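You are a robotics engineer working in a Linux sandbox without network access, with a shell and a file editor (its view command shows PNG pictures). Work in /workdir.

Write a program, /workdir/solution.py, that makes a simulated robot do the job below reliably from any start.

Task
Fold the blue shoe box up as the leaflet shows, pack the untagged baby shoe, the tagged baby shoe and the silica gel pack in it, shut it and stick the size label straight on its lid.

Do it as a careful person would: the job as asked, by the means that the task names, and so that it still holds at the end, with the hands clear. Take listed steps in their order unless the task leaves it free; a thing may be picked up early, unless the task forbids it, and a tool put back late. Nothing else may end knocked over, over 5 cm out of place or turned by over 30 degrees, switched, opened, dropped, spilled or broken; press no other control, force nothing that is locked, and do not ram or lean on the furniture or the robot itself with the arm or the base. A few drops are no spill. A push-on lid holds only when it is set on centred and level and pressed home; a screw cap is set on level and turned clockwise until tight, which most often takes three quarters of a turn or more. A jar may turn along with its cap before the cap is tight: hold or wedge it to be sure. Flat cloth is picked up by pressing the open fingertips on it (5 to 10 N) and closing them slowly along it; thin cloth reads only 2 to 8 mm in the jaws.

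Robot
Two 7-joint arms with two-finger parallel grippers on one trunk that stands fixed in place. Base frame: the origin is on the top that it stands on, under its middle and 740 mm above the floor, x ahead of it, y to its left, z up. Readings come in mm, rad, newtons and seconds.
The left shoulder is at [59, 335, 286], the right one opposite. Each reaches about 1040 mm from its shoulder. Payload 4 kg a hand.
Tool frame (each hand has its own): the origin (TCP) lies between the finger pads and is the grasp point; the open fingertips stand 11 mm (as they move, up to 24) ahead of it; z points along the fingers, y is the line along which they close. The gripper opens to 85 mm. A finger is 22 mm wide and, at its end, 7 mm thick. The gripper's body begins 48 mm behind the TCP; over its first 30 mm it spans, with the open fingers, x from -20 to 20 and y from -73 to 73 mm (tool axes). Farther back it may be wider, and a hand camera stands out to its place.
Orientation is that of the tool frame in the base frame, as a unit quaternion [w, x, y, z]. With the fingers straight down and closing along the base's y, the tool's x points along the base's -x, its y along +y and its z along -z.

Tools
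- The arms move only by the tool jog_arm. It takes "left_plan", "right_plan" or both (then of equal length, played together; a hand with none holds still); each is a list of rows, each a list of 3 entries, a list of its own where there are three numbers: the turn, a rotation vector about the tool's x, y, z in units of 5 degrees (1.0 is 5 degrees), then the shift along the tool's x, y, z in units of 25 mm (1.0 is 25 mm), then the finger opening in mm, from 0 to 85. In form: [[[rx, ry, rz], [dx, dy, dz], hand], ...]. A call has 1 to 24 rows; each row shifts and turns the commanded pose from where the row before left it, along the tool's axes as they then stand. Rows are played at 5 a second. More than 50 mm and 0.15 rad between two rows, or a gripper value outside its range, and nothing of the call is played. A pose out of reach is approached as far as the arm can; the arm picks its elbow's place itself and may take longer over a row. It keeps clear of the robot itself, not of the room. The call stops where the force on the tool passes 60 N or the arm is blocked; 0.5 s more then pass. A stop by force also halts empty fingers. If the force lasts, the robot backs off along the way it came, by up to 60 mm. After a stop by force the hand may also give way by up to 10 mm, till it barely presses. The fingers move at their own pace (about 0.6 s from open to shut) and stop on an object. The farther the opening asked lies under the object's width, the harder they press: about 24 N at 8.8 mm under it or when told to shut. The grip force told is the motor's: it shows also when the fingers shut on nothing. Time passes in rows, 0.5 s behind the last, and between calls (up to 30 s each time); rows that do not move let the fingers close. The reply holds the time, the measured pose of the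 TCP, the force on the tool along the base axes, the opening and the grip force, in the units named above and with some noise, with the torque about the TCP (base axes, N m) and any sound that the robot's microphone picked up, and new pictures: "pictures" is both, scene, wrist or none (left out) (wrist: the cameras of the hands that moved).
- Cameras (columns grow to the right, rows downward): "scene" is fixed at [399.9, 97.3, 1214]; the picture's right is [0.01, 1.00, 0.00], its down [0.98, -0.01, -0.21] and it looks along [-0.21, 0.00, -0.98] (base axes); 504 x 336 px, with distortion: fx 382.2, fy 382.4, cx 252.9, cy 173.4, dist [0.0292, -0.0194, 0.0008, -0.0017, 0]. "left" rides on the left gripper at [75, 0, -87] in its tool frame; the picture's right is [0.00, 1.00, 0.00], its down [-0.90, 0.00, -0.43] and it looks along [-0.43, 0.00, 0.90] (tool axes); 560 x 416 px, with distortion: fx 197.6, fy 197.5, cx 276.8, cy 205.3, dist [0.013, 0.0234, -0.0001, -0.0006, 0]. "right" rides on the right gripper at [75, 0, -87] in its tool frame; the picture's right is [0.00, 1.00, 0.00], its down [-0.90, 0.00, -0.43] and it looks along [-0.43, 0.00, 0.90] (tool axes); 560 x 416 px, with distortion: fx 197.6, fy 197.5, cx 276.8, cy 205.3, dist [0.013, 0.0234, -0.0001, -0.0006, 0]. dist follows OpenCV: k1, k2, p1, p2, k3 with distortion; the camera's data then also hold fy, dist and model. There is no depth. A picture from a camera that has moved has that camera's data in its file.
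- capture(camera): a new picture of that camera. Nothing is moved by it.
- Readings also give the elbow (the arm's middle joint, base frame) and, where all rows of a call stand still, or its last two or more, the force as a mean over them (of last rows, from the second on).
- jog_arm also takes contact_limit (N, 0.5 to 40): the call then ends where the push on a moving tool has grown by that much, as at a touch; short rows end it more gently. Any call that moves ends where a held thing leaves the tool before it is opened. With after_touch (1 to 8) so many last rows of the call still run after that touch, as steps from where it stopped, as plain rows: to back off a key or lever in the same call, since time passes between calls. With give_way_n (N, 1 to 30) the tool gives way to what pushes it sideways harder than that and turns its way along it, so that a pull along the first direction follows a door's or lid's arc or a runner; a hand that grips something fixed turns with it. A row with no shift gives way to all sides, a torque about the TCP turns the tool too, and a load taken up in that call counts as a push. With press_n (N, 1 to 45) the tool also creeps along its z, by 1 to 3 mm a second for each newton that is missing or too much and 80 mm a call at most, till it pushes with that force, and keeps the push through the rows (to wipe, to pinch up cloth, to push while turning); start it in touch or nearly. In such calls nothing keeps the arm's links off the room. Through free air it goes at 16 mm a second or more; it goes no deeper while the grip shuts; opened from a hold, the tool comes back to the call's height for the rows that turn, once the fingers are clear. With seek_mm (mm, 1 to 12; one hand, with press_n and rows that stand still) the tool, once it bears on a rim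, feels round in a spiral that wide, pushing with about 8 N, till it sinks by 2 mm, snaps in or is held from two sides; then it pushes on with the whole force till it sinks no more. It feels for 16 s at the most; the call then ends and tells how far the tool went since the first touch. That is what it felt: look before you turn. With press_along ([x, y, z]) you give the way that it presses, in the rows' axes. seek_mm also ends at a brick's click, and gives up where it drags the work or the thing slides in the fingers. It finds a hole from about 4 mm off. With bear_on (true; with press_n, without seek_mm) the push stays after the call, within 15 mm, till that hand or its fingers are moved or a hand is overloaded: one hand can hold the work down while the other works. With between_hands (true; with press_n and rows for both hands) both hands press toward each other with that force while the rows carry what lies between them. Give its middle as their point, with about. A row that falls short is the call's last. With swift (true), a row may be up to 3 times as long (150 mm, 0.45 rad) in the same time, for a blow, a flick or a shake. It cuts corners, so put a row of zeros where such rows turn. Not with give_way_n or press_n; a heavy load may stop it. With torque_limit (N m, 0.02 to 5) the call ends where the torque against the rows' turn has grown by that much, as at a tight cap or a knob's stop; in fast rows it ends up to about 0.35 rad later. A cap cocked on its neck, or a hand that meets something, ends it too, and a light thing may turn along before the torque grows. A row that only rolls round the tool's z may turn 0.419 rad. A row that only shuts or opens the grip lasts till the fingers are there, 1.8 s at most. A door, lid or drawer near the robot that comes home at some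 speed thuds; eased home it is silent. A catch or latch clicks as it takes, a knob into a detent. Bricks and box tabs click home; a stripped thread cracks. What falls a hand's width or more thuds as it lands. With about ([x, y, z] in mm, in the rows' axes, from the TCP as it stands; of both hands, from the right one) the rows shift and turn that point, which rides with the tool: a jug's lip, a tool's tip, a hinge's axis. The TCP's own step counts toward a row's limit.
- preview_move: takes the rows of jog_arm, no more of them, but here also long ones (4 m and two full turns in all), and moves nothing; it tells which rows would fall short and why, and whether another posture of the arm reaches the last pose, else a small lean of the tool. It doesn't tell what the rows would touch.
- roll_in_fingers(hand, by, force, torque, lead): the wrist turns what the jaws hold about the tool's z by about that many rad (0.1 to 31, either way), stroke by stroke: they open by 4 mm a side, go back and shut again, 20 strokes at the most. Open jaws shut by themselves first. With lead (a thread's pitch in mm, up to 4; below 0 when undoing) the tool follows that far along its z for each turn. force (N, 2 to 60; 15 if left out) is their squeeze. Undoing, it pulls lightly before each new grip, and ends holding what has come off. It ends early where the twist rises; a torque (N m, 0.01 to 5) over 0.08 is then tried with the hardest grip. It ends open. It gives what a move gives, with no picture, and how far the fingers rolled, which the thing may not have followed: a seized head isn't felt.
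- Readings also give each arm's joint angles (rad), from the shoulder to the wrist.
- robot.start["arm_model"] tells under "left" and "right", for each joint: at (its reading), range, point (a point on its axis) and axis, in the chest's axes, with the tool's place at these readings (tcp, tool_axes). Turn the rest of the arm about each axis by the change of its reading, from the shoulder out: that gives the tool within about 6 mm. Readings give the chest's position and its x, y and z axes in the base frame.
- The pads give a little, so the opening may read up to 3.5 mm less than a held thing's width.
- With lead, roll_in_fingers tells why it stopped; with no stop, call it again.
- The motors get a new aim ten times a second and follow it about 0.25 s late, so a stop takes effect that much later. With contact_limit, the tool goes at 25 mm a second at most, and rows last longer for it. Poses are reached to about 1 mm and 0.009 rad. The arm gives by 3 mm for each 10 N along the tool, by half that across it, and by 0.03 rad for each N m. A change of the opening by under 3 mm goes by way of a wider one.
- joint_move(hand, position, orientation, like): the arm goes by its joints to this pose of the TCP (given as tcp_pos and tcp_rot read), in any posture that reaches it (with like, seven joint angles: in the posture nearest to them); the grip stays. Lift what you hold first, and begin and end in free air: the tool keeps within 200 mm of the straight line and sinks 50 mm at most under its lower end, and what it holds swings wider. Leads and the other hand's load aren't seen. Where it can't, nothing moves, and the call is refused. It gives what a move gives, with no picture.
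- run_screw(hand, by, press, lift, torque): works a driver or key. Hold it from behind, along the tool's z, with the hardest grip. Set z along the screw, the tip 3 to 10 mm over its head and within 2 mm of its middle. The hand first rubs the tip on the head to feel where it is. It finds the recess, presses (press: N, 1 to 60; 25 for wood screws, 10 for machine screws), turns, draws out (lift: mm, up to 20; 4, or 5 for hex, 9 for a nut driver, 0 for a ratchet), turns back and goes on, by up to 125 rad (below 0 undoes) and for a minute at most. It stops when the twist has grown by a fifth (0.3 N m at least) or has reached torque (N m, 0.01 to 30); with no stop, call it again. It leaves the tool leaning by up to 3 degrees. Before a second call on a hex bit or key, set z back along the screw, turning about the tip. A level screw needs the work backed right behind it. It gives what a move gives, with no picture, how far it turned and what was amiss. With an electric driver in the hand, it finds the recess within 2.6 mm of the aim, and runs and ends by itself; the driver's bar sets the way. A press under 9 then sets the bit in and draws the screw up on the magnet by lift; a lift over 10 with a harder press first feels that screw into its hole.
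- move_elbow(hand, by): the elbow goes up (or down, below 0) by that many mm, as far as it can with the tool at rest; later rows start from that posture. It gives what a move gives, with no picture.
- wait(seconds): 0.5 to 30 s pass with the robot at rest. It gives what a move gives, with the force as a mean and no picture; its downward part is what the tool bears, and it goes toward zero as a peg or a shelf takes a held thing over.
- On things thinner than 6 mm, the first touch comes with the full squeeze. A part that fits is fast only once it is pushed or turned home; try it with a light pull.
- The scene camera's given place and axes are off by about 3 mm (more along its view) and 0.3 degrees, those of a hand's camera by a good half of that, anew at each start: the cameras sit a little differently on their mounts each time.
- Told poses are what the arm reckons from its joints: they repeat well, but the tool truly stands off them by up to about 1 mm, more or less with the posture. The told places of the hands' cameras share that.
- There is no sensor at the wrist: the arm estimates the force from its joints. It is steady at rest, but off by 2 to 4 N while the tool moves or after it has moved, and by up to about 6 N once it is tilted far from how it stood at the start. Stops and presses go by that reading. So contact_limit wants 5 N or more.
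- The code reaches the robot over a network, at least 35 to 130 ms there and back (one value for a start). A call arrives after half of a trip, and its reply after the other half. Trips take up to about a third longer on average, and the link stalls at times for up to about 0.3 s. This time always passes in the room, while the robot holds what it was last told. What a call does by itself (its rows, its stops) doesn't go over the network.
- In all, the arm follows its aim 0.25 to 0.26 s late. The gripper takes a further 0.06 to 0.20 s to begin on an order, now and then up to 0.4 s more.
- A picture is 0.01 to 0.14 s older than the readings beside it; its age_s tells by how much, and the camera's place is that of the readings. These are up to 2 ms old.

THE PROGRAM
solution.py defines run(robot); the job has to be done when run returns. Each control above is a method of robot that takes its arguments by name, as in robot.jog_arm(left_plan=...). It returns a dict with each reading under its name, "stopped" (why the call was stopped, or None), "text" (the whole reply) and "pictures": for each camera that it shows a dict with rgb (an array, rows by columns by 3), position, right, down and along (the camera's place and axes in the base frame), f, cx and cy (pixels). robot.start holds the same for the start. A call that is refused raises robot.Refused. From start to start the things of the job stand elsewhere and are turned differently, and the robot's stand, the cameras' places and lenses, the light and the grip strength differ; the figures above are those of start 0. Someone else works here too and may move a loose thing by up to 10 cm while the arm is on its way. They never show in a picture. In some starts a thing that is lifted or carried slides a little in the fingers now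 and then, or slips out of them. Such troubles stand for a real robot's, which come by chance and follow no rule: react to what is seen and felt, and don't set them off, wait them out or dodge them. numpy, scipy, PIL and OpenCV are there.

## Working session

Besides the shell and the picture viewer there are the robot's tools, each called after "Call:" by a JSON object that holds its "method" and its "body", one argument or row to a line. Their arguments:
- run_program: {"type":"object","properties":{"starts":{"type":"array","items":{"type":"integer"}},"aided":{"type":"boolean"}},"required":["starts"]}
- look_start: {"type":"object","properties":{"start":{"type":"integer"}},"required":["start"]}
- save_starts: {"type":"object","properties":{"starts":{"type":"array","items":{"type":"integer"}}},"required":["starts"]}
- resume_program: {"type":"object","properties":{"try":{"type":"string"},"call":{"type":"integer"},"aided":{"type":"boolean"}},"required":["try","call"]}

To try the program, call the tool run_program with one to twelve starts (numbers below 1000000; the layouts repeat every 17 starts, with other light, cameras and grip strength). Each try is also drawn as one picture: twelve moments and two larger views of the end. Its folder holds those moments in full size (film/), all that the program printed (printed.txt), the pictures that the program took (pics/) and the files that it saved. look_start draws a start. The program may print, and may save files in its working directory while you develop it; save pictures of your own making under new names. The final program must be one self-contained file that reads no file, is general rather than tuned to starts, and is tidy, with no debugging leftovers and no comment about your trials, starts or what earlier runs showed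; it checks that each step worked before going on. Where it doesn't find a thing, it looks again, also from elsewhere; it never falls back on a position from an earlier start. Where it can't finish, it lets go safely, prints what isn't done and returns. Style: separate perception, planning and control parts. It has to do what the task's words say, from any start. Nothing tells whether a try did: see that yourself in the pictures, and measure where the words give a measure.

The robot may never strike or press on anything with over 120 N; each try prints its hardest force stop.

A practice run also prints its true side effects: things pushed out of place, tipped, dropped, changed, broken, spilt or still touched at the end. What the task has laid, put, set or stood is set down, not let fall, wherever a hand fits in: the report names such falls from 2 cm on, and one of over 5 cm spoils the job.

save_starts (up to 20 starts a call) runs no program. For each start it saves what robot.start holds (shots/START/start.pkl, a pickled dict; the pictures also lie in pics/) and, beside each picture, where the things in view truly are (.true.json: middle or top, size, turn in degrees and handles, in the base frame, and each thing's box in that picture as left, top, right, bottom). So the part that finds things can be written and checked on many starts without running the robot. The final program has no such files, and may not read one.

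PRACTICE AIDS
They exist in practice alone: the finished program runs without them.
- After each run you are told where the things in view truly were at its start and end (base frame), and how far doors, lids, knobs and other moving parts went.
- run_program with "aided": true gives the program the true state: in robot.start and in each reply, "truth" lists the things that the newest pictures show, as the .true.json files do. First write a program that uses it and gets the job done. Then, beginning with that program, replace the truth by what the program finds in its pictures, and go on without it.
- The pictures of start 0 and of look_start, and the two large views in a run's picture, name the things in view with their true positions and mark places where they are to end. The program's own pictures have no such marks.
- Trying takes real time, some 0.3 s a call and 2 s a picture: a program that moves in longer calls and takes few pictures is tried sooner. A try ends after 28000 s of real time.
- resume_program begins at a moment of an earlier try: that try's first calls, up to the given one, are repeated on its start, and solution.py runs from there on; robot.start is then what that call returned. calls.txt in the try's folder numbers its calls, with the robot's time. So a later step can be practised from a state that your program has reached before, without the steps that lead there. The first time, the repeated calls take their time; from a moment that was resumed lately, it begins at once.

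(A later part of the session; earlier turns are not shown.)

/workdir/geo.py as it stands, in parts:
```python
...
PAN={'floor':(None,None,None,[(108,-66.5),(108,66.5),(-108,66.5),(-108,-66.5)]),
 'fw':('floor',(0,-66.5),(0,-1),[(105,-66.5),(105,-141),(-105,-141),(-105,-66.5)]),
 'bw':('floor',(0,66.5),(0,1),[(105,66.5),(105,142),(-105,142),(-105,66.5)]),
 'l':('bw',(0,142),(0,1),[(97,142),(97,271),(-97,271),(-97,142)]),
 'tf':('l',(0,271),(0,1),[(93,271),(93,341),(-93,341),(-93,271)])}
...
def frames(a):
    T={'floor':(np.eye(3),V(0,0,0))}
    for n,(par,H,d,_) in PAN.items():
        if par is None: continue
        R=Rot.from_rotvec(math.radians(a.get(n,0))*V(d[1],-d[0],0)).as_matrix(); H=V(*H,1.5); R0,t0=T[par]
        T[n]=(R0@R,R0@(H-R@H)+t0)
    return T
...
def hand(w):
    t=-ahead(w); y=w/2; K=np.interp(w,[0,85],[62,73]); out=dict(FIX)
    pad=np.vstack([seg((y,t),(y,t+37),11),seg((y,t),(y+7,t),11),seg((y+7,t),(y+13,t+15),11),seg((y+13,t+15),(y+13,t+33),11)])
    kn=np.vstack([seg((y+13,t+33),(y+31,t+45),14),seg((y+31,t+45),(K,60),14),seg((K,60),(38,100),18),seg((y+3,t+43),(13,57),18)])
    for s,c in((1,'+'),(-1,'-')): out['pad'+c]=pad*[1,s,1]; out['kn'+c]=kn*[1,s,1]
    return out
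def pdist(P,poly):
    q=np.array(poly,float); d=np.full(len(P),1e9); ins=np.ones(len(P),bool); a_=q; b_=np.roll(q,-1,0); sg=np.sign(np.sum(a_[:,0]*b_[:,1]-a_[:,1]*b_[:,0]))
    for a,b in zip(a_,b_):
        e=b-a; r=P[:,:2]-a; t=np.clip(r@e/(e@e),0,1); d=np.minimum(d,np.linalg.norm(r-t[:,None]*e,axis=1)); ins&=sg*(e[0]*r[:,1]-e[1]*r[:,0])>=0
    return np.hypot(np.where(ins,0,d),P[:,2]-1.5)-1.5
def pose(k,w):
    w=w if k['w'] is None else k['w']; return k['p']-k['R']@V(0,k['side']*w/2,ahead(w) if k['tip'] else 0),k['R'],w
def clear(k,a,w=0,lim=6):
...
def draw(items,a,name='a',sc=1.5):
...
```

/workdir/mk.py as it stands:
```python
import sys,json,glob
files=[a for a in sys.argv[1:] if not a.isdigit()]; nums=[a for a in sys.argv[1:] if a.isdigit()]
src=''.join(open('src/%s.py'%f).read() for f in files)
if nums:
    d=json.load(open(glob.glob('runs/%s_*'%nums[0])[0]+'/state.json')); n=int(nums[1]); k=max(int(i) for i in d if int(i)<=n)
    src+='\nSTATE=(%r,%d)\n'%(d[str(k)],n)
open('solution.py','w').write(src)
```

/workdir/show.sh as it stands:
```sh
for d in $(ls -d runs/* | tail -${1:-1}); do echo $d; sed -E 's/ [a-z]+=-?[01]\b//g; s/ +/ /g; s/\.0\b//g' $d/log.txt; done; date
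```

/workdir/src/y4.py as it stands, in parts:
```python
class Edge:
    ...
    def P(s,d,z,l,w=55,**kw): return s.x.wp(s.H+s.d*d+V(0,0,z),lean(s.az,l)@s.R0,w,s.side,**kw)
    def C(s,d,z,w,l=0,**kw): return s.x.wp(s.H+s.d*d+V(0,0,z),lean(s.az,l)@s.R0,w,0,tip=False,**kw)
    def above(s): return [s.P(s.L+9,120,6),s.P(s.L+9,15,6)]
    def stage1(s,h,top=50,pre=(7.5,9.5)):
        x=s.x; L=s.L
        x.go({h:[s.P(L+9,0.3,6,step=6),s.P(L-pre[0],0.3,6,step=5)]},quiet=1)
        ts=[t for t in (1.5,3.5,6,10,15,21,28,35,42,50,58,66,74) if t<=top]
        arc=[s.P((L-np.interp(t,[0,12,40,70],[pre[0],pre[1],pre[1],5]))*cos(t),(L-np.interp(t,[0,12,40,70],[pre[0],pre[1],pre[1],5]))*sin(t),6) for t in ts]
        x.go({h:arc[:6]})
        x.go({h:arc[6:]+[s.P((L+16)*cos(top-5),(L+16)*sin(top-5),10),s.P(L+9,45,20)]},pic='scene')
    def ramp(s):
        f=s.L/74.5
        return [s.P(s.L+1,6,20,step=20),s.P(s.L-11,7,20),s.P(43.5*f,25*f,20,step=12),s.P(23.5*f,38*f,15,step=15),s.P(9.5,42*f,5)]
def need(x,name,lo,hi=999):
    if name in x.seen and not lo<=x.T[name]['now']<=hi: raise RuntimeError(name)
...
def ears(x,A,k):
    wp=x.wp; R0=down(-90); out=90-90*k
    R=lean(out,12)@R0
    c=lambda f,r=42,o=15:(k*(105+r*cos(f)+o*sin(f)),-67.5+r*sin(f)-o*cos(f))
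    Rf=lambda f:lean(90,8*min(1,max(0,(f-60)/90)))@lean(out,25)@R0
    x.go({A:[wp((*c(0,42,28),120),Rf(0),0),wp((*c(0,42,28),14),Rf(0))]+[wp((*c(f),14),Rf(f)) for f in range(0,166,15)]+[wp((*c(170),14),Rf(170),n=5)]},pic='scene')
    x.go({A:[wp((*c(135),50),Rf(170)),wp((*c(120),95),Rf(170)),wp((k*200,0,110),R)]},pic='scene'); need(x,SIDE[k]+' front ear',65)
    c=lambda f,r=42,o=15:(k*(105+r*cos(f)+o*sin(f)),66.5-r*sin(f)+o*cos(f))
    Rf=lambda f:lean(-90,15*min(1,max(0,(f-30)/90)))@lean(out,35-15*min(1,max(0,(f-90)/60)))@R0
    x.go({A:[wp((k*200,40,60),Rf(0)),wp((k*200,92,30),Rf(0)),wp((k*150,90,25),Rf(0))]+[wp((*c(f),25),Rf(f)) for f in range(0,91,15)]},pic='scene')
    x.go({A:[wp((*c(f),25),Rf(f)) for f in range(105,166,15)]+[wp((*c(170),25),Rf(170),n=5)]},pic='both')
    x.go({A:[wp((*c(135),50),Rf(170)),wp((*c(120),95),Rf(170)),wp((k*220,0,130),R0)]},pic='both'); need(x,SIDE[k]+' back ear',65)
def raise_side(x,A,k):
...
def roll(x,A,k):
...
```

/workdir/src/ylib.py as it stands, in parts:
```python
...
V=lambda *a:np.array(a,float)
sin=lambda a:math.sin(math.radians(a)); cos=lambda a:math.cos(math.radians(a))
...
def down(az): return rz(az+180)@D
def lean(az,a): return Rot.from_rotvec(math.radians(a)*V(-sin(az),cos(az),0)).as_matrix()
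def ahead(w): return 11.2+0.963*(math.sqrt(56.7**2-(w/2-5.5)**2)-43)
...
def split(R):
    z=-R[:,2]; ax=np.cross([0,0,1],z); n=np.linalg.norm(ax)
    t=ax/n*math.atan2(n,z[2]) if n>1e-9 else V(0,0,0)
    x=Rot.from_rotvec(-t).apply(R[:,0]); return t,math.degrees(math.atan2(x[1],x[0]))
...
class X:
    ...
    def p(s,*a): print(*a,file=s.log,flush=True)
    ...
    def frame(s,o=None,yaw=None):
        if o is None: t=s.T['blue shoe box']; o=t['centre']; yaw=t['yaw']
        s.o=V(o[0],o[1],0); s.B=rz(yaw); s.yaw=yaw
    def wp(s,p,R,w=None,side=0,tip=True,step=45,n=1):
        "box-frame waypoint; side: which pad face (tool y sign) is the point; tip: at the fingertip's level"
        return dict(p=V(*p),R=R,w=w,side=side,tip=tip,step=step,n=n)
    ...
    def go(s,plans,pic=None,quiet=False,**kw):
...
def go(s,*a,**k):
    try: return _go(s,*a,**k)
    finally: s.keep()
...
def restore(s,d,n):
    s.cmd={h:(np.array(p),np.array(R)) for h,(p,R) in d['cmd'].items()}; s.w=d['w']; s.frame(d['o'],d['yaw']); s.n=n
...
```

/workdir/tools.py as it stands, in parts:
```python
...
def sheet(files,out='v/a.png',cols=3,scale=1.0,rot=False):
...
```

View /workdir/v/a.png

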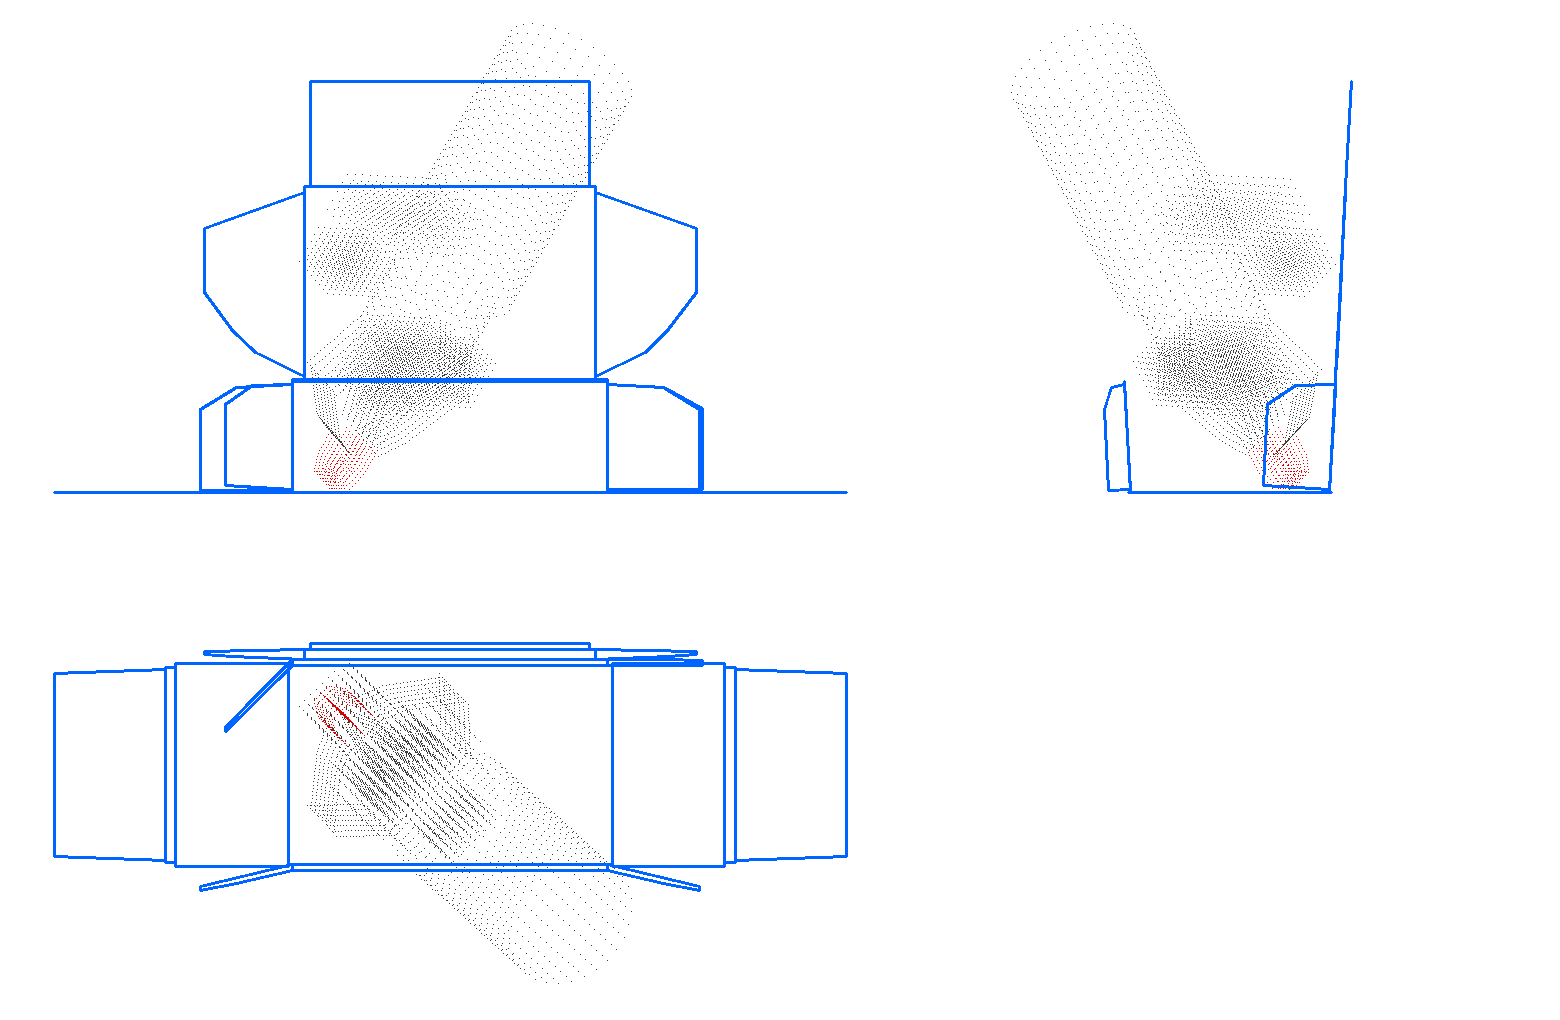

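```bash
cd /workdir; cat > t1.py <<'E'
from geo import *
k=-1
def earpose(t,e,a=36,b=6,l=50):
    "wall t, ear e: fingertip centre at a along the ear, b along the wall"
    Rw=lean(-90,t); out=90-90*k; Re=lean(out,90-e)
    R=Rw@Re@lean(-90,-l)@down(90); p=V(105*k,66.5,1.5)+Rw@(Re@V(0,b,a)); return wp(p,R,0)
for t,e in[(0,90),(45,85),(65,70),(75,60),(87,70),(87,60),(87,50),(87,45),(87,40)]:
    print(t,e,clear(earpose(t,e),dict(bw=t,lbe=e,fw=87,lfe=-13,rfe=-13),lim=12))
draw([(earpose(87,45),0)],dict(bw=87,lbe=45,fw=87,lfe=-13,rfe=-13))
k=1; R0=down(-90); out=0
print('back ear')
c=lambda f,r=42,o=15:(k*(105+r*cos(f)+o*sin(f)),66.5-r*sin(f)+o*cos(f))
Rf=lambda f:lean(-90,15*min(1,max(0,(f-30)/90)))@lean(out,35-15*min(1,max(0,(f-90)/60)))@R0
for f in range(0,171,15): print(f,clear(wp((*c(f),25),Rf(f),0),dict(bw=87,rbe=f,fw=87,rfe=87),lim=8))
print('floor holder',clear(wp((50,40,3),lean(-90,15)@down(0),0),dict(bw=90,fw=87),lim=15))
print('floor holder',clear(wp((50,15,3),lean(-90,10)@down(0),0),dict(bw=90,fw=87),lim=15))
print('floor holder',clear(wp((50,25,3),lean(-90,10)@down(-90),0),dict(bw=90,fw=87),lim=15))
E
python t1.py
```

```text
0 90 pad+/lbe -1, kn+/lbe 2, pad-/lbe -1, kn-/lbe 1
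45 85 pad+/lbe -2, kn+/lbe 1, pad-/lbe -2, kn-/lbe 2
65 70 pad+/lbe -1, kn+/lbe 2, pad-/lbe -1, kn-/lbe 1
75 60 cam/llw 12, pad+/table 10, pad+/lbe -2, pad+/low 7, kn+/lbe 2, pad-/table 10, pad-/lbe -2, pad-/low 7, kn-/lbe 1
87 70 block/lfe -1, pad+/table 3, pad+/floor 4, pad+/lbe -2, pad+/low -0, kn+/lbe 2, pad-/table 2, pad-/floor 10, pad-/lbe -2, pad-/low -1, kn-/lbe 1
87 60 cam/llw 12, block/lfe 11, pad+/table 2, pad+/floor 10, pad+/lbe -1, pad+/low -1, kn+/lbe 2, pad-/table 2, pad-/lbe -1, pad-/low -1, kn-/lbe 1
87 50 cam/llw 6, pad+/table 2, pad+/lbe -1, pad+/low -1, kn+/lbe 1, pad-/table 2, pad-/lbe -1, pad-/low -1, kn-/lbe 1
87 45 cam/llw 3, pad+/table 2, pad+/lbe -1, pad+/low -1, kn+/lbe 1, pad-/table 2, pad-/lbe -1, pad-/low -1, kn-/lbe 2
87 40 cam/llw -0, pad+/table 2, pad+/lbe -1, pad+/low -1, kn+/lbe 1, pad-/table 2, pad-/lbe -1, pad-/low -1, kn-/lbe 2
back ear
0 pad+/rbe -1, kn+/rbe 1, kn+/rlw -1, pad-/rbe -0, kn-/rbe 5
15 pad+/rbe 0, kn+/rbe -1, kn+/rlw 0, pad-/rbe 2
30 pad+/rbe -0, kn+/rbe 2, kn+/rlw -1, pad-/rbe 3
45 pad+/rbe 1, kn+/rbe 5, pad-/rbe 5
60 pad+/rbe 2, pad-/rbe 7
75 pad+/rbe 5
90 pad+/rbe 8
105 pad+/rbe 6, kn+/rfe 5
120 pad+/rbe 4, kn+/rfe 5
135 pad+/rbe 3, kn+/rfe 7, pad-/rbe 7, kn-/rfe 3
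150 pad+/rbe 3, pad-/rbe 5
165 block/l 4, block/rlw 1, pad+/rbe 4, pad-/rbe 5
floor holder palm/l 15, pad+/table 1, pad+/floor -1, pad-/table 3, pad-/floor 0, kn-/bw -1, kn-/l -1
floor holder pad+/table 2, pad+/floor -1, kn+/fw 8, pad-/table 3, pad-/floor 0, kn-/bw 12, kn-/l 4
floor holder block/l 3, pad+/table 1, pad+/floor -1, pad-/table 1, pad-/floor -1
```

```bash
cd /workdir; cat >> src/y5.py <<'E'
def earpose(x,k,t,e,a=36,b=6,l=50,w=None,dz=0,**kw):
    Rw=lean(-90,t); Re=lean(90-90*k,90-e)
    R=Rw@Re@lean(90,l)@down(90); p=V(105*k,66.5,1.5+dz)+Rw@(Re@V(0,b,a))
    return x.wp(p-R[:,2]*ahead(0),R,w,tip=False,**kw)
def back(x,A,Bh,s):
    wp=x.wp; k=-s; RB=down(90-90*s); e=Edge(x,(105*k,97),90-90*k,63,90); RP=lean(-90,15)@down(-90)
    x.go({Bh:[wp((80*s,-66.5,64),RB,25,tip=False,n=2),wp((80*s,-66.5,95),RB,25),wp((50*s,28,95),RP,0),wp((50*s,28,12),RP),wp((50*s,28,-7),RP,step=6)],A:e.above()},pic='scene')
    e.stage1(A)
    at=lambda *a,**kw:earpose(x,k,*a,**kw)
    x.go({A:e.ramp()+[e.C(0,56,20,n=2),at(0,90),at(0,90,w=0,n=3)]},pic='scene')
    x.go({A:[at(t,90) for t in (3,7,12,18,25,33,41,48)]},pic='scene'); need(x,'back wall',35)
    x.go({A:[at(t,e) for t,e in ((55,85),(62,78),(68,71),(74,64),(79,58),(84,55),(88,55))]},pic='scene'); need(x,'back wall',75)
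    x.go({A:[at(88,55,dz=-10,step=4)]},pic='scene')
    x.go({Bh:[wp((50*s,28,10),RP,step=6),wp((60*s,20,100),RP),wp((170*s,-60,130),RP)]},pic='scene')
E
cat > src/m.py <<'E'
def run(robot):
    x=X(robot); x.frame((424,62),90); x.n=12; x.w['left']=0
    try:
        back(x,'right','left',1)
        x.frame()
        ears(x,'left',1)
        raise_side(x,'left',1)
        roll(x,'left',1)
    except RuntimeError as e: x.p('ABORT',e)
E
sed -i "s/need(x,SIDE\[k\]+' back ear',65)/need(x,SIDE[k]+' back ear',65); x.p(x.T[SIDE[k]+' back ear']['now'])/" src/y4.py
python mk.py ylib y4 y5 m
```

```text
(no output)
```

Call:
{"method": "resume_program", "body": {
  "try": "021_start16",
  "call": 12,
  "aided": true
}}

```text
start 16: the program ran to its end; ended at 124 s after 30 calls; force stops 0; side effects: shoebox left back ear is still touched; shoebox right inner is still touched; shoebox left side is still touched; shoebox right dust is still touched; picture: runs/023_start16/film.png
truly, at the start (base frame, mm): blue shoe box middle [276.0, 90.0, 2.0], turned 88.0 degrees; untagged baby shoe middle [356.0, -306.0, 31.0], turned -113.0 degrees; blue shoe box inside top [272.0, 90.0, 3.0], turned 88.0 degrees; tagged baby shoe middle [11.0, -168.0, 31.0], turned 103.0 degrees; silica gel pack middle [157.0, -242.0, 13.0], turned 171.0 degrees; size label middle [327.0, 458.0, 75.0], turned 124.0 degrees; shoe strap middle [363.0, -309.0, 46.0], turned to -0.0 degrees (shut 0.0, open 110.0); blue shoe box front wall middle [380.0, 87.0, 2.0], turned to 0.0 degrees (shut 90.0, open 0.0); blue shoe box right front ear middle [382.0, 222.0, 2.0], turned to -0.0 degrees (shut 90.0, open 0.0); blue shoe box left front ear middle [375.0, -48.0, 2.0], turned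 to -0.0 degrees (shut 90.0, open 0.0); blue shoe box right outer wall middle [280.0, 236.0, 2.0], turned to -0.0 degrees (shut 90.0, open 0.0); blue shoe box left inner wall middle [270.0, -137.0, 2.0], turned to 0.0 degrees (shut 90.0, open 0.0); blue shoe box right wall top middle [281.0, 277.0, 2.0], turned to 0.0 degrees (shut 90.0, open 0.0); blue shoe box left wall top middle [271.0, -97.0, 2.0], turned to 0.0 degrees (shut 90.0, open 0.0); blue shoe box right inner wall middle [282.0, 317.0, 2.0], turned to 0.0 degrees (shut 90.0, open 0.0); blue shoe box left outer wall middle [272.0, -56.0, 2.0], turned to -0.0 degrees (shut 90.0, open 0.0)
truly, at the end (base frame, mm): blue shoe box middle [427.0, 62.0, 2.0], turned 90.0 degrees; untagged baby shoe middle [356.0, -306.0, 31.0], turned -113.0 degrees; blue shoe box inside top [423.0, 62.0, 3.0], turned 90.0 degrees; tagged baby shoe middle [11.0, -168.0, 31.0], turned 103.0 degrees; silica gel pack middle [157.0, -242.0, 13.0], turned 171.0 degrees; size label middle [327.0, 458.0, 75.0], turned 124.0 degrees; blue shoe box left back ear middle [383.0, -60.0, 40.0], turned to 55.4 degrees (shut 90.0, open 0.0); blue shoe box right inner wall middle [427.0, 154.0, 81.0], turned to 97.2 degrees (shut 90.0, open 0.0); blue shoe box right wall top middle [427.0, 191.0, 77.0], turned to 7.5 degrees (shut 90.0, open 0.0); blue shoe box left outer wall middle [427.0, -84.0, 2.0], turned to -0.0 degrees (shut 90.0, open 0.0); blue shoe box left wall top middle [427.0, -125.0, 2.0], turned to 0.6 degrees (shut 90.0, open 0.0); blue shoe box right lid wing middle [372.0, 150.0, 145.0], turned to 108.4 degrees (shut 90.0, open 0.0); blue shoe box right outer wall middle [427.0, 180.0, 38.0], turned to 74.6 degrees (shut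 90.0, open 0.0); blue shoe box right back ear middle [388.0, 168.0, 40.0], turned to 88.3 degrees (shut 90.0, open 0.0); blue shoe box right front ear middle [470.0, 169.0, 42.0], turned to 86.3 degrees (shut 90.0, open 0.0); blue shoe box left inner wall middle [427.0, -165.0, 2.0], turned to 0.0 degrees (shut 90.0, open 0.0)
truly, parts that move: shoe strap turns from 0 (shut) to 110 (open) degrees: -0 at the start, -0 to -0 on the way, -0 at the end; blue shoe box front wall turns from 90 (shut) to 0 (open) degrees: 0 at the start, 0 to 147 on the way, 81.1 at the end; blue shoe box right front ear turns from 90 (shut) to 0 (open) degrees: -0 at the start, -27.9 to 165.1 on the way, 86.3 at the end; blue shoe box left front ear turns from 90 (shut) to 0 (open) degrees: -0 at the start, -27.9 to -0 on the way, -12.7 at the end; blue shoe box right outer wall turns from 90 (shut) to 0 (open) degrees: -0 at the start, -0.7 to 91 on the way, 74.6 at the end; blue shoe box left inner wall turns from 90 (shut) to 0 (open) degrees: 0 at the start, 0 to 0 on the way, 0 at the end; blue shoe box right wall top turns from 90 (shut) to 0 (open) degrees: 0 at the start, -0.6 to 16.4 on the way, 7.5 at the end; blue shoe box left wall top turns from 90 (shut) to 0 (open) degrees: 0 at the start, 0 to 0.7 on the way, 0.6 at the end
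```

```bash
cd /workdir; sh show.sh
```

```text
runs/023_start16
14 t47 l err [-0.8 -0.4 12.5] F [ 0.8 4.6 30.9] w 0 r err [-0.3 0.5 -0.4] F [0.8 1.5 1. ] w 54.8
 ANG 14 fw=87 rfe=-13 box [424, 62, 2] 90 0
16 t50 r err [-6.6 1.1 -1. ] F [-11.3 1.8 2.1] w 56.4
17 t52 r err [ 0.2 -0.1 -0.3] F [1. 0.4 0.8] w 54.8
 ANG 17 lbe=17 fw=87 rfe=-13 box [424, 62, 2] 90 0
18 t58 r err [ 0.9 -0.1 0.3] F [3. 1.4 1.3] w 3.2
 ANG 18 lbe=90 fw=87 rfe=-13 box [424, 62, 2] 90 0
19 t61 r err [0.7 1.1 0.9] F [1.2 5.1 2.2] w 3.2
 ANG 19 lbe=90 bw=47 fw=87 lfe=-13 rfe=-13 box [424, 62, 2] 90 0
20 t64 r err [0.4 0.3 1.3] F [-1.4 2.3 6.9] w 3.2
 ANG 20 bw=86 lfe=-13 fw=87 rfe=-13 box [424, 62, 2] 90 0
21 t65 r err [ 0.4 0.1 10.9] F [-4.2 3.9 26.4] w 3.2
 ANG 21 bw=87 lfe=-13 fw=87 rfe=-13 box [424, 62, 2] 90 0
22 t68 l err [ 0.3 0. -0.5] F [-0.6 0.2 1.2] w 0
 ANG 22 lfe=-13 rfe=-13 bw=87 fw=87 box [424, 62, 2] 90 0
23 t73 l err [-0.1 -0. -0.6] F [-0. 0.5 0. ] w 0
 ANG 23 rfe=165 fw=81 lfe=-13 box [423, 61, 2] 90 0
24 t76 l err [ 0.6 -0.1 -2.2] F [-2.3 0.8 0.9] w 0
 ANG 24 lfe=-13 rfe=87 box [423, 61, 2] 90 0
25 t79 l err [ 0.9 -0.3 -1.5] F [2.4 1.6 1.6] w 0
 ANG 25 rbe=78 rfe=87 rlw=69 lfe=-13 box [434, 61, 2] 87 0
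26 t82 l err [ 2.4 -3.2 -0.7] F [ 7. -1.4 2.6] w 0
 ANG 26 rbe=167 lbe=56 bw=86 rfe=87 rlw=121 lfe=-13 box [428, 62, 3] 89 1
27 t84 l err [ 0.2 0. -0.7] F [-0.5 1. -0.2] w 0
 ANG 27 lbe=56 lfe=-13 rlw=50 bw=86 box [431, 63, 2] 88 0
166.9
28 t86 l err [ 0.1 -0.2 -1.5] F [-0.7 -0. 0.6] w 55.2
30 t90 l err [ 6.8 -0.5 0.2] F [13.9 0.7 2.9] w 56.8
31 t92 l err [ 0.4 -1. -1.6] F [-0.5 -0.4 -1. ] w 55.2
 ANG 31 lbe=56 riw=23 lfe=-13 bw=87 box [430, 60, 2] 88 0
32 t95 l err [ 1.7 -1.4 0.2] F [ 4.7 -0.9 1.8] w 55.2
 ANG 32 lbe=56 riw=57 rwt=13 row=14 rbe=88 rfe=86 rlw=74 box [429, 61, 2] 89 0
33 t98 l err [2.5 0.5 4.4] F [ 5.5 4. 12.9] w 13.6
 ANG 33 lbe=56 riw=32 rlw=98 rwt=5 row=73 lfe=-13 rbe=88 box [429, 61, 2] 89 0
35 t104 l err [ 0.1 -0.6 -1. ] F [-0.8 -0.4 1.3] w 50.4
 ANG 35 lbe=56 lfe=-13 riw=27 bw=87 rlw=64 box [429, 61, 2] 89 0
36 t106 l err [ 0.5 -1.1 0.8] F [ 4.1 -0.7 5.7] w 51.2
 ANG 36 lbe=56 riw=44 rwt=7 rlw=98 row=70 rbe=88 rfe=86 box [429, 61, 2] 89 0
37 t108 l err [ 1. -0.8 1.4] F [ 3.5 -0.3 10.2] w 54
 ANG 37 rwt=8 lbe=56 riw=45 row=90 rbe=92 rfe=90 rlw=163 box [429, 61, 2] 89 0
38 t109 l err [ 3.6 -1.1 2.2] F [ 8.1 0.5 10.7] w 55.6
 ANG 38 riw=93 lbe=56 rwt=16 row=91 rbe=107 rfe=94 rlw=146 box [429, 61, 2] 89 0
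39 t111 l err [-1.8 -1.1 0.6] F [-4. -0.3 5. ] w 38.4
 ANG 39 rwt=2 riw=122 lbe=56 row=88 rbe=89 rfe=89 rlw=125 box [429, 61, 2] 89 0
40 t117 l err [-3.5 -1. 1. ] F [-6.1 -0.5 3.9] w 38.4
 ANG 40 rwt=2 riw=123 lbe=56 row=88 rbe=89 rfe=89 rlw=125 box [429, 61, 2] 89 0
 ! 41 ['stopped in row 4 (left hand): the held thing left the tool; the commanded pose is now the measured one']
 ANG 42 lbe=55 riw=97 rwt=8 rlw=108 row=75 rbe=88 rfe=86 box [427, 62, 2] 90 0
ABORT stop
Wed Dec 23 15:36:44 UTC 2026
```

```bash
cd /workdir; python -c "
from tools import *
import glob
f=sorted(glob.glob('runs/023_start16/pics/*.png'))
print([k.split('/')[-1] for k in f])
sheet(f[-12:-1][-9:])
"
```

```text
['018_scene.png', '021_scene.png', '024_scene.png', '025_scene.png', '026_scene.png', '027_scene.png', '028_scene.png', '029_scene.png', '030_scene.png', '031_scene.png', '032_scene.png', '033_left.png', '033_scene.png', '034_left.png', '034_scene.png', '039_scene.png', '040_scene.png', '041_scene.png', '043_scene.png', '044_scene.png', '045_scene.png', '046_scene.png', '047_scene.png', '048_left.png', '048_scene.png', '049_left.png', '049_scene.png', '050_scene.png']
```

View /workdir/v/a.png

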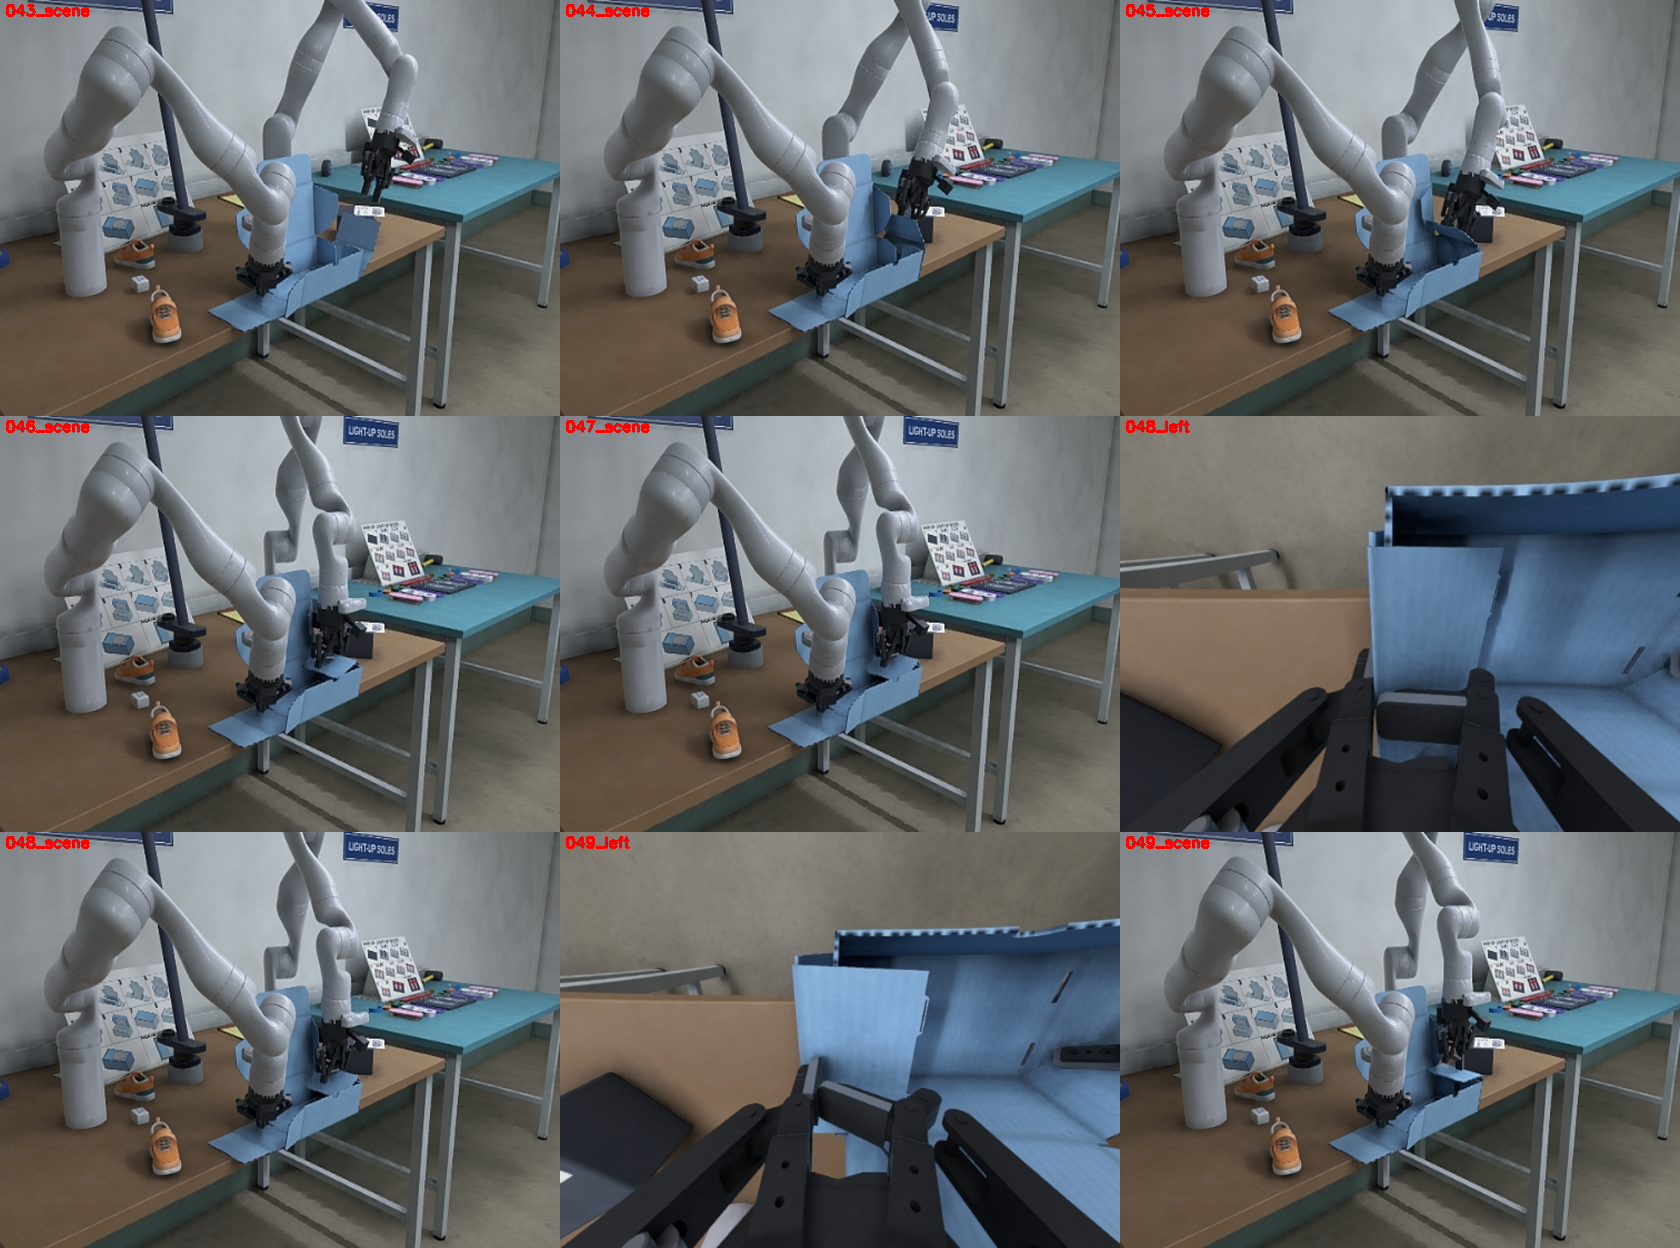

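```bash
cd /workdir; cat > t1.py <<'E'
from geo import *
k=1; out=0
def solve(kw,name,base):
    "largest ear angle pushed by this pose"
    p,R,w=pose(kw,0); P=np.vstack([p+q@R.T for q in hand(w).values()])
    for f in range(178,-20,-2):
        R0,t0=frames(dict(base,**{name:f}))[name]
        if pdist((P-t0)@R0,PAN[name][3]).min()<0.5: return f
base=dict(bw=87,fw=87,rfe=87)
for cam,L in((-90,50),(-90,45),(0,40)):
  print('cam',cam,L)
  R0=down(cam)
  for (u,v,lo,lf) in [(190,95,L,0),(158,90,L,0),(158,70,L,0),(156,50,L,0),(148,32,L,8),(132,18,35,14),(112,14,25,16),(90,20,20,16),(72,34,15,16),(64,48,15,16),(63,54,15,16)]:
    kw=wp((u,v,22),lean(-90,lf)@lean(out,lo)@R0,0); f=solve(kw,'rbe',base)
    print((u,v),f,clear(kw,dict(base,rbe=f or 0),lim=14))
E
python t1.py
```

```text
cam -90 50
(190, 95) None pad-/table 17
(158, 90) -8 pad+/rbe -0, kn+/rbe 6, pad-/table 17, pad-/rbe 1
(158, 70) 12 pad+/rbe -0, kn+/rbe 6, pad-/table 17, pad-/rbe 1, pad-/row 14
(156, 50) 32 pad+/rbe -1, kn+/rbe 12, pad-/table 17, pad-/rbe 1, pad-/row 14
(148, 32) 52 pad+/rbe -0, pad-/table 15, pad-/rbe 4, pad-/row 12
(132, 18) 70 pad+/rbe -1, kn+/rbe 10, pad-/table 15, pad-/rbe 4, pad-/row 12
(112, 14) 90 pad+/rfe 1, pad+/rbe -1, kn+/rfe -1, kn+/rbe 3, pad-/table 16, pad-/rfe 7, pad-/rbe 6, pad-/row 13
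(90, 20) 122 palm/rfe 13, pad+/rfe 7, pad+/rbe 0, kn+/rfe 4, kn+/rbe 6, pad-/table 17, pad-/floor 14, pad-/rfe 7, pad-/rbe 5, kn-/rfe -1
(72, 34) 150 block/l 13, block/rlw 11, pad+/rbe -1, kn+/rbe 7, pad-/rbe 2
(64, 48) 170 cam/fw 14, block/l -1, block/rlw -1, pad+/bw 8, pad+/rbe -0, kn+/rbe 8, pad-/bw 7, pad-/rbe 0, kn-/rbe 9
(63, 54) 178 palm/rlw 13, cam/fw 13, block/l -1, block/rlw -1, body/l 14, body/rlw 14, pad+/bw 2, pad+/rbe 0, kn+/bw 9, kn+/l 11, kn+/rbe 8, pad-/bw 1, pad-/rbe -0, kn-/bw 8, kn-/l 11, kn-/rbe 7
cam -90 45
(190, 95) None 
(158, 90) -8 pad+/rbe -0, kn+/rbe 3, kn+/rlw 12, pad-/rbe 1
(158, 70) 12 pad+/rbe -0, kn+/rbe 3, kn+/rlw 12, pad-/rbe 1
(156, 50) 34 pad+/rbe 0, kn+/rbe 10, kn+/rlw 11, pad-/rbe 3
(148, 32) 52 pad+/rbe -1, pad-/table 16, pad-/rbe 4, pad-/row 13
(132, 18) 70 pad+/rbe -1, kn+/rbe 10, pad-/table 15, pad-/rbe 4, pad-/row 12
(112, 14) 90 pad+/rfe 1, pad+/rbe -1, kn+/rfe -1, kn+/rbe 3, pad-/table 16, pad-/rfe 7, pad-/rbe 6, pad-/row 13
(90, 20) 122 palm/rfe 13, pad+/rfe 7, pad+/rbe 0, kn+/rfe 4, kn+/rbe 6, pad-/table 17, pad-/floor 14, pad-/rfe 7, pad-/rbe 5, kn-/rfe -1
(72, 34) 150 block/l 13, block/rlw 11, pad+/rbe -1, kn+/rbe 7, pad-/rbe 2
(64, 48) 170 cam/fw 14, block/l -1, block/rlw -1, pad+/bw 8, pad+/rbe -0, kn+/rbe 8, pad-/bw 7, pad-/rbe 0, kn-/rbe 9
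(63, 54) 178 palm/rlw 13, cam/fw 13, block/l -1, block/rlw -1, body/l 14, body/rlw 14, pad+/bw 2, pad+/rbe 0, kn+/bw 9, kn+/l 11, kn+/rbe 8, pad-/bw 1, pad-/rbe -0, kn-/bw 8, kn-/l 11, kn-/rbe 7
cam 0 40
(190, 95) None pad+/table 15, pad-/table 15
(158, 90) -4 pad+/table 15, pad+/rbe 2, kn+/rbe 0, pad-/table 15
(158, 70) 14 pad+/table 15, pad+/rbe 0, pad+/row 12, kn+/rbe 2, pad-/table 15, pad-/rbe 11, pad-/row 12
(156, 50) 32 pad+/table 15, pad+/rbe -1, pad+/row 12, kn+/rbe 7, pad-/table 15, pad-/rbe 6, pad-/row 12
(148, 32) 52 pad+/table 14, pad+/rbe -1, pad+/row 11, pad-/table 15, pad-/rbe 3, pad-/row 12
(132, 18) 74 pad+/table 14, pad+/rbe -0, pad+/row 11, pad-/table 16, pad-/rbe 2, pad-/row 13
(112, 14) 94 pad+/table 16, pad+/rfe 0, pad+/rbe -1, pad+/row 13, kn+/rfe 4, pad-/rfe 12, pad-/rbe -1, kn-/rfe 12, kn-/rbe 10
(90, 20) 122 palm/rfe 7, pad+/table 16, pad+/floor 13, pad+/rfe 4, pad+/rbe 3, kn+/fw 11, kn+/rfe -1, pad-/rbe -1, kn-/rbe 6, kn-/rlw 11
(72, 34) 148 palm/rfe 9, pad+/rbe 5, kn+/rfe -0, pad-/rbe -1, kn-/bw 11, kn-/l -0, kn-/rbe -0, kn-/rlw -1
(64, 48) 178 palm/l 11, palm/rlw 11, kn+/rfe 5, pad-/bw 10, pad-/rbe 9, kn-/bw -1, kn-/l -1, kn-/rbe -0, kn-/rlw -1
(63, 54) 178 palm/l 5, palm/rlw 5, body/l 13, body/rlw 13, pad+/bw 11, pad+/rbe 10, kn+/rfe 7, pad-/bw 4, pad-/rbe 3, kn-/bw -1, kn-/l -1, kn-/rbe -1, kn-/rlw -1
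```

```bash
cd /workdir; cat >> src/y5.py <<'E'
def back_ear(x,A,k):
    out=90-90*k; R0=down(-90); W=lambda u,v,z,lo,lf,**kw:x.wp((k*u,v,z),lean(-90,lf)@lean(out,lo)@R0,0,**kw)
    x.go({A:[W(200,0,110,30,0),W(195,45,40,47,0),W(195,92,24,47,0),W(158,90,22,47,0)]+[W(*p) for p in[(157,70,22,47,0),(155,50,22,47,0),(148,32,22,45,8),(132,20,24,35,14),(112,16,28,25,18),(90,20,32,20,22),(74,32,36,15,24),(66,44,38,15,25)]]+[W(65,47,38,15,25,n=5)]},pic='scene')
    x.go({A:[W(80,15,45,15,22),W(90,0,95,15,15),W(170,-70,120,20,0)]},pic='scene')
def front_ear(x,A,k):
    wp=x.wp; R0=down(-90); out=90-90*k
    c=lambda f,r=42,o=15:(k*(105+r*cos(f)+o*sin(f)),-67.5+r*sin(f)-o*cos(f))
    Rf=lambda f:lean(90,8*min(1,max(0,(f-60)/90)))@lean(out,25)@R0
    x.go({A:[wp((*c(0,42,32),110),Rf(0),0),wp((*c(0,42,32),14),Rf(0))]+[wp((*c(f),14),Rf(f)) for f in range(0,166,15)]+[wp((*c(165),14),Rf(170),n=4)]},pic='scene')
    x.go({A:[wp((*c(135),50),Rf(170)),wp((*c(120),95),Rf(170)),wp((k*200,0,110),lean(out,12)@R0)]},pic='scene')
def raise_side(x,A,k):
    e=Edge(x,(186.5*k,20),90-90*k,79,-90); P=e.P
    x.go({A:e.above()})
    e.stage1(A,top=58,pre=(7.5,8))
    e=Edge(x,(186.5*k,-5),90-90*k,79,-90); P=e.P
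    x.go({A:[P(80,6,20,step=20),P(67,7,20),P(45,30,20,step=12),P(22,52,15,step=15),P(3,62,5)]},pic='scene')
    Q=lambda t,**kw:e.C(-78.5+75*cos(t)+7*cos(45+t/2),75*sin(t)+62,10,**kw)
    x.go({A:[Q(20,n=3)]+[Q(t) for t in range(30,91,10)]},pic='scene')
    x.go({A:[e.C(-66,140,40,n=2),e.C(-30,130,60),e.C(0,120,60),e.C(10,175,60),e.C(70,170,0,15)]},pic='scene')
def roll(x,A,k):
    e=Edge(x,(0,-5),90-90*k,0,-90)
    I=lambda u,z,l,w,**kw:x.wp((k*u,-5,z),lean(e.az,l)@e.R0,w,-e.side,**kw)
    x.go({A:[I(235,95,15,0),I(175,95,15,0,step=20),I(135,105,15,0,step=15),I(105,110,12,0,step=15)]},pic='scene')
    x.go({A:[I(84,104,8,0,step=12),I(70,92,0,0,step=12),I(66,82,-8,0,n=3)]},pic='scene')
    x.go({A:[I(66,82,-8,w) for w in range(6,73,6)]+[I(66,80,0,72),I(66,78,8,72)]},pic='both')
    x.go({A:[I(*p) for p in[(66,72,8,66),(66,66,8,60),(67,60,6,54),(69,54,4,48),(72,48,2,42),(76,43,0,36)]]},pic='both')
    x.go({A:[I(*p) for p in[(80,39,0,30),(85,36,0,25),(90,34,0,20),(95,33,0,15)]]},pic='both')
    x.go({A:[e.C(104.5,57,0,n=4)]},pic='both')
    x.go({A:[e.C(104.5,57,30,n=3),e.C(104.5,130,30)]},pic='both')
E
cat > src/m.py <<'E'
def run(robot):
    x=X(robot); x.restore(*STATE)
    try:
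        back_ear(x,'left',1)
        front_ear(x,'left',1)
        x.frame()
        raise_side(x,'left',1)
        roll(x,'left',1)
    except RuntimeError as e: x.p('ABORT',e)
E
python mk.py ylib y4 y5 m 023 22
```

```text
(no output)
```

Call:
{"method": "resume_program", "body": {
  "try": "023_start16",
  "call": 22,
  "aided": true
}}

```text
start 16: the program ran to its end; ended at 117 s after 19 calls; force stops 0; side effects: shoebox left back ear is still touched; shoebox left side is still touched; picture: runs/024_start16/film.png
truly, at the start (base frame, mm): blue shoe box middle [276.0, 90.0, 2.0], turned 88.0 degrees; untagged baby shoe middle [356.0, -306.0, 31.0], turned -113.0 degrees; blue shoe box inside top [272.0, 90.0, 3.0], turned 88.0 degrees; tagged baby shoe middle [11.0, -168.0, 31.0], turned 103.0 degrees; silica gel pack middle [157.0, -242.0, 13.0], turned 171.0 degrees; size label middle [327.0, 458.0, 75.0], turned 124.0 degrees; shoe strap middle [363.0, -309.0, 46.0], turned to -0.0 degrees (shut 0.0, open 110.0); blue shoe box front wall middle [380.0, 87.0, 2.0], turned to 0.0 degrees (shut 90.0, open 0.0); blue shoe box right front ear middle [382.0, 222.0, 2.0], turned to -0.0 degrees (shut 90.0, open 0.0); blue shoe box left front ear middle [375.0, -48.0, 2.0], turned to -0.0 degrees (shut 90.0, open 0.0); blue shoe box right outer wall middle [280.0, 236.0, 2.0], turned to -0.0 degrees (shut 90.0, open 0.0); blue shoe box left inner wall middle [270.0, -137.0, 2.0], turned to 0.0 degrees (shut 90.0, open 0.0); blue shoe box right wall top middle [281.0, 277.0, 2.0], turned to 0.0 degrees (shut 90.0, open 0.0); blue shoe box left wall top middle [271.0, -97.0, 2.0], turned to 0.0 degrees (shut 90.0, open 0.0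); blue shoe box right inner wall middle [282.0, 317.0, 2.0], turned to 0.0 degrees (shut 90.0, open 0.0); blue shoe box left outer wall middle [272.0, -56.0, 2.0], turned to -0.0 degrees (shut 90.0, open 0.0)
truly, at the end (base frame, mm): blue shoe box middle [425.0, 62.0, 2.0], turned 90.0 degrees; untagged baby shoe middle [356.0, -306.0, 31.0], turned -113.0 degrees; blue shoe box inside top [421.0, 62.0, 3.0], turned 90.0 degrees; tagged baby shoe middle [11.0, -168.0, 31.0], turned 103.0 degrees; silica gel pack middle [157.0, -242.0, 13.0], turned 171.0 degrees; size label middle [327.0, 458.0, 75.0], turned 124.0 degrees; blue shoe box left back ear middle [380.0, -60.0, 39.0], turned to 55.8 degrees (shut 90.0, open 0.0); blue shoe box left outer wall middle [424.0, -84.0, 2.0], turned to -0.0 degrees (shut 90.0, open 0.0); blue shoe box right inner wall middle [425.0, 188.0, 86.0], turned to 72.2 degrees (shut 90.0, open 0.0); blue shoe box left wall top middle [423.0, -125.0, 2.0], turned to 0.4 degrees (shut 90.0, open 0.0); blue shoe box right lid wing middle [351.0, 188.0, 142.0], turned to 0.1 degrees (shut 90.0, open 0.0); blue shoe box right wall top middle [426.0, 218.0, 63.0], turned to 25.6 degrees (shut 90.0, open 0.0); blue shoe box right front ear middle [467.0, 169.0, 42.0], turned to 84.9 degrees (shut 90.0, open 0.0); blue shoe box right back ear middle [387.0, 167.0, 39.0], turned to 90.0 degrees (shut 90.0, open 0.0); blue shoe box left inner wall middle [423.0, -165.0, 2.0], turned to -0.0 degrees (shut 90.0, open 0.0); blue shoe box right outer wall middle [426.0, 194.0, 31.0], turned to 50.8 degrees (shut 90.0, open 0.0)
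truly, parts that move: shoe strap turns from 0 (shut) to 110 (open) degrees: -0 at the start, -0 to -0 on the way, -0 at the end; blue shoe box front wall turns from 90 (shut) to 0 (open) degrees: 0 at the start, 0 to 90.1 on the way, 79.3 at the end; blue shoe box right front ear turns from 90 (shut) to 0 (open) degrees: -0 at the start, -12.8 to 160.5 on the way, 84.9 at the end; blue shoe box left front ear turns from 90 (shut) to 0 (open) degrees: -0 at the start, -12.8 to -0 on the way, -12.7 at the end; blue shoe box right outer wall turns from 90 (shut) to 0 (open) degrees: -0 at the start, -0 to 90.4 on the way, 50.8 at the end; blue shoe box left inner wall turns from 90 (shut) to 0 (open) degrees: 0 at the start, 0 to 0 on the way, -0 at the end; blue shoe box right wall top turns from 90 (shut) to 0 (open) degrees: 0 at the start, -1.1 to 53.9 on the way, 25.6 at the end; blue shoe box left wall top turns from 90 (shut) to 0 (open) degrees: 0 at the start, 0 to 0.4 on the way, 0.4 at the end
```

```bash
cd /workdir; sh show.sh
```

```text
runs/024_start16
24 t74 l err [-0.2 -0.2 -0. ] F [ 0. -1.1 0.1] w 0
 ANG 24 lbe=56 rbe=170 bw=87 lfe=-13 box [425, 62, 2] 89 0
25 t76 l err [ 0.9 0.5 -0.4] F [-1.8 0.2 -0.4] w 0
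 ANG 25 lbe=56 lfe=-13 rfe=-13 bw=87 box [425, 62, 2] 89 0
26 t81 l err [-0.2 0.4 -0.5] F [-0.9 -0. 1.2] w 0
 ANG 26 rfe=160 lbe=56 rbe=91 fw=82 lfe=-13 box [423, 61, 2] 90 0
27 t83 l err [-1.1 0.1 -1.4] F [-0.4 0.1 1. ] w 0
 ANG 27 lbe=56 lfe=-13 rfe=85 rbe=91 box [423, 61, 2] 90 0
28 t86 l err [ 0.3 -1.3 -0.9] F [-0.9 0.8 -0.4] w 55.2
30 t89 l err [ 7.2 -1.3 0.7] F [14.5 0.3 2.6] w 57.2
31 t91 l err [ 0.1 -0.8 -0.8] F [ 0.5 -0.1 1.5] w 55.2
 ANG 31 lbe=56 riw=17 lfe=-13 bw=87 rbe=91 box [424, 61, 2] 90 0
32 t94 l err [ 0.2 0.1 -0.2] F [2.8 0.1 0.3] w 55.2
 ANG 32 lbe=56 riw=60 rwt=13 row=15 rfe=85 rbe=91 lfe=-13 box [424, 61, 2] 90 0
33 t98 l err [ 1.6 -0.5 3.8] F [4.4 2.7 8.7] w 14.8
 ANG 33 lbe=56 riw=50 rwt=7 lfe=-13 row=66 rfe=85 rbe=91 box [424, 61, 2] 90 0
34 t100 l err [-0.4 0.8 -1.5] F [-0.1 0.7 2.1] w 0
 ANG 34 lbe=56 lfe=-13 riw=35 bw=87 fw=79 box [424, 61, 2] 90 0
35 t103 l err [ 0.2 0.3 -0.5] F [0.7 1.9 0.8] w 0
 ANG 35 lbe=56 riw=53 rwt=6 row=77 rfe=86 rbe=91 lfe=-13 box [424, 61, 2] 90 0
36 t105 l err [-0.3 0.4 -0.2] F [-0.1 0.8 2.6] w 0
 ANG 36 lbe=56 riw=82 rwt=12 row=90 rfe=90 rbe=91 lfe=-13 box [424, 61, 2] 90 0
37 t109 l err [-1.1 0.4 0. ] F [-0.4 1. 2.1] w 72.4
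 ANG 37 rwt=10 lbe=56 riw=90 row=88 rfe=89 rbe=91 lfe=-13 box [424, 61, 2] 90 0
38 t111 l err [-1.6 -0.5 1.2] F [-2.7 2.9 6.1] w 36
 ANG 38 riw=127 rwt=13 lbe=56 row=90 rfe=90 lfe=-13 box [424, 61, 2] 90 0
39 t112 l err [-4.2 -0.9 6.4] F [-7. 4.2 14.9] w 23.6
 ANG 39 riw=126 rwt=32 lbe=56 row=90 rfe=90 lfe=-13 box [424, 61, 2] 90 0
40 t114 l err [ 0.6 -1.2 1.9] F [1.1 2.5 8.3] w 10
 ANG 40 riw=124 row=90 rwt=54 lbe=56 rfe=90 lfe=-13 box [424, 61, 2] 90 0
41 t117 l err [ 0.7 0.6 -1.1] F [-1. 0.3 -0.1] w 30.4
 ANG 41 lbe=56 riw=72 rwt=26 rfe=85 rbe=90 row=51 box [425, 62, 2] 90 0
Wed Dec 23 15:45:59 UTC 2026
```

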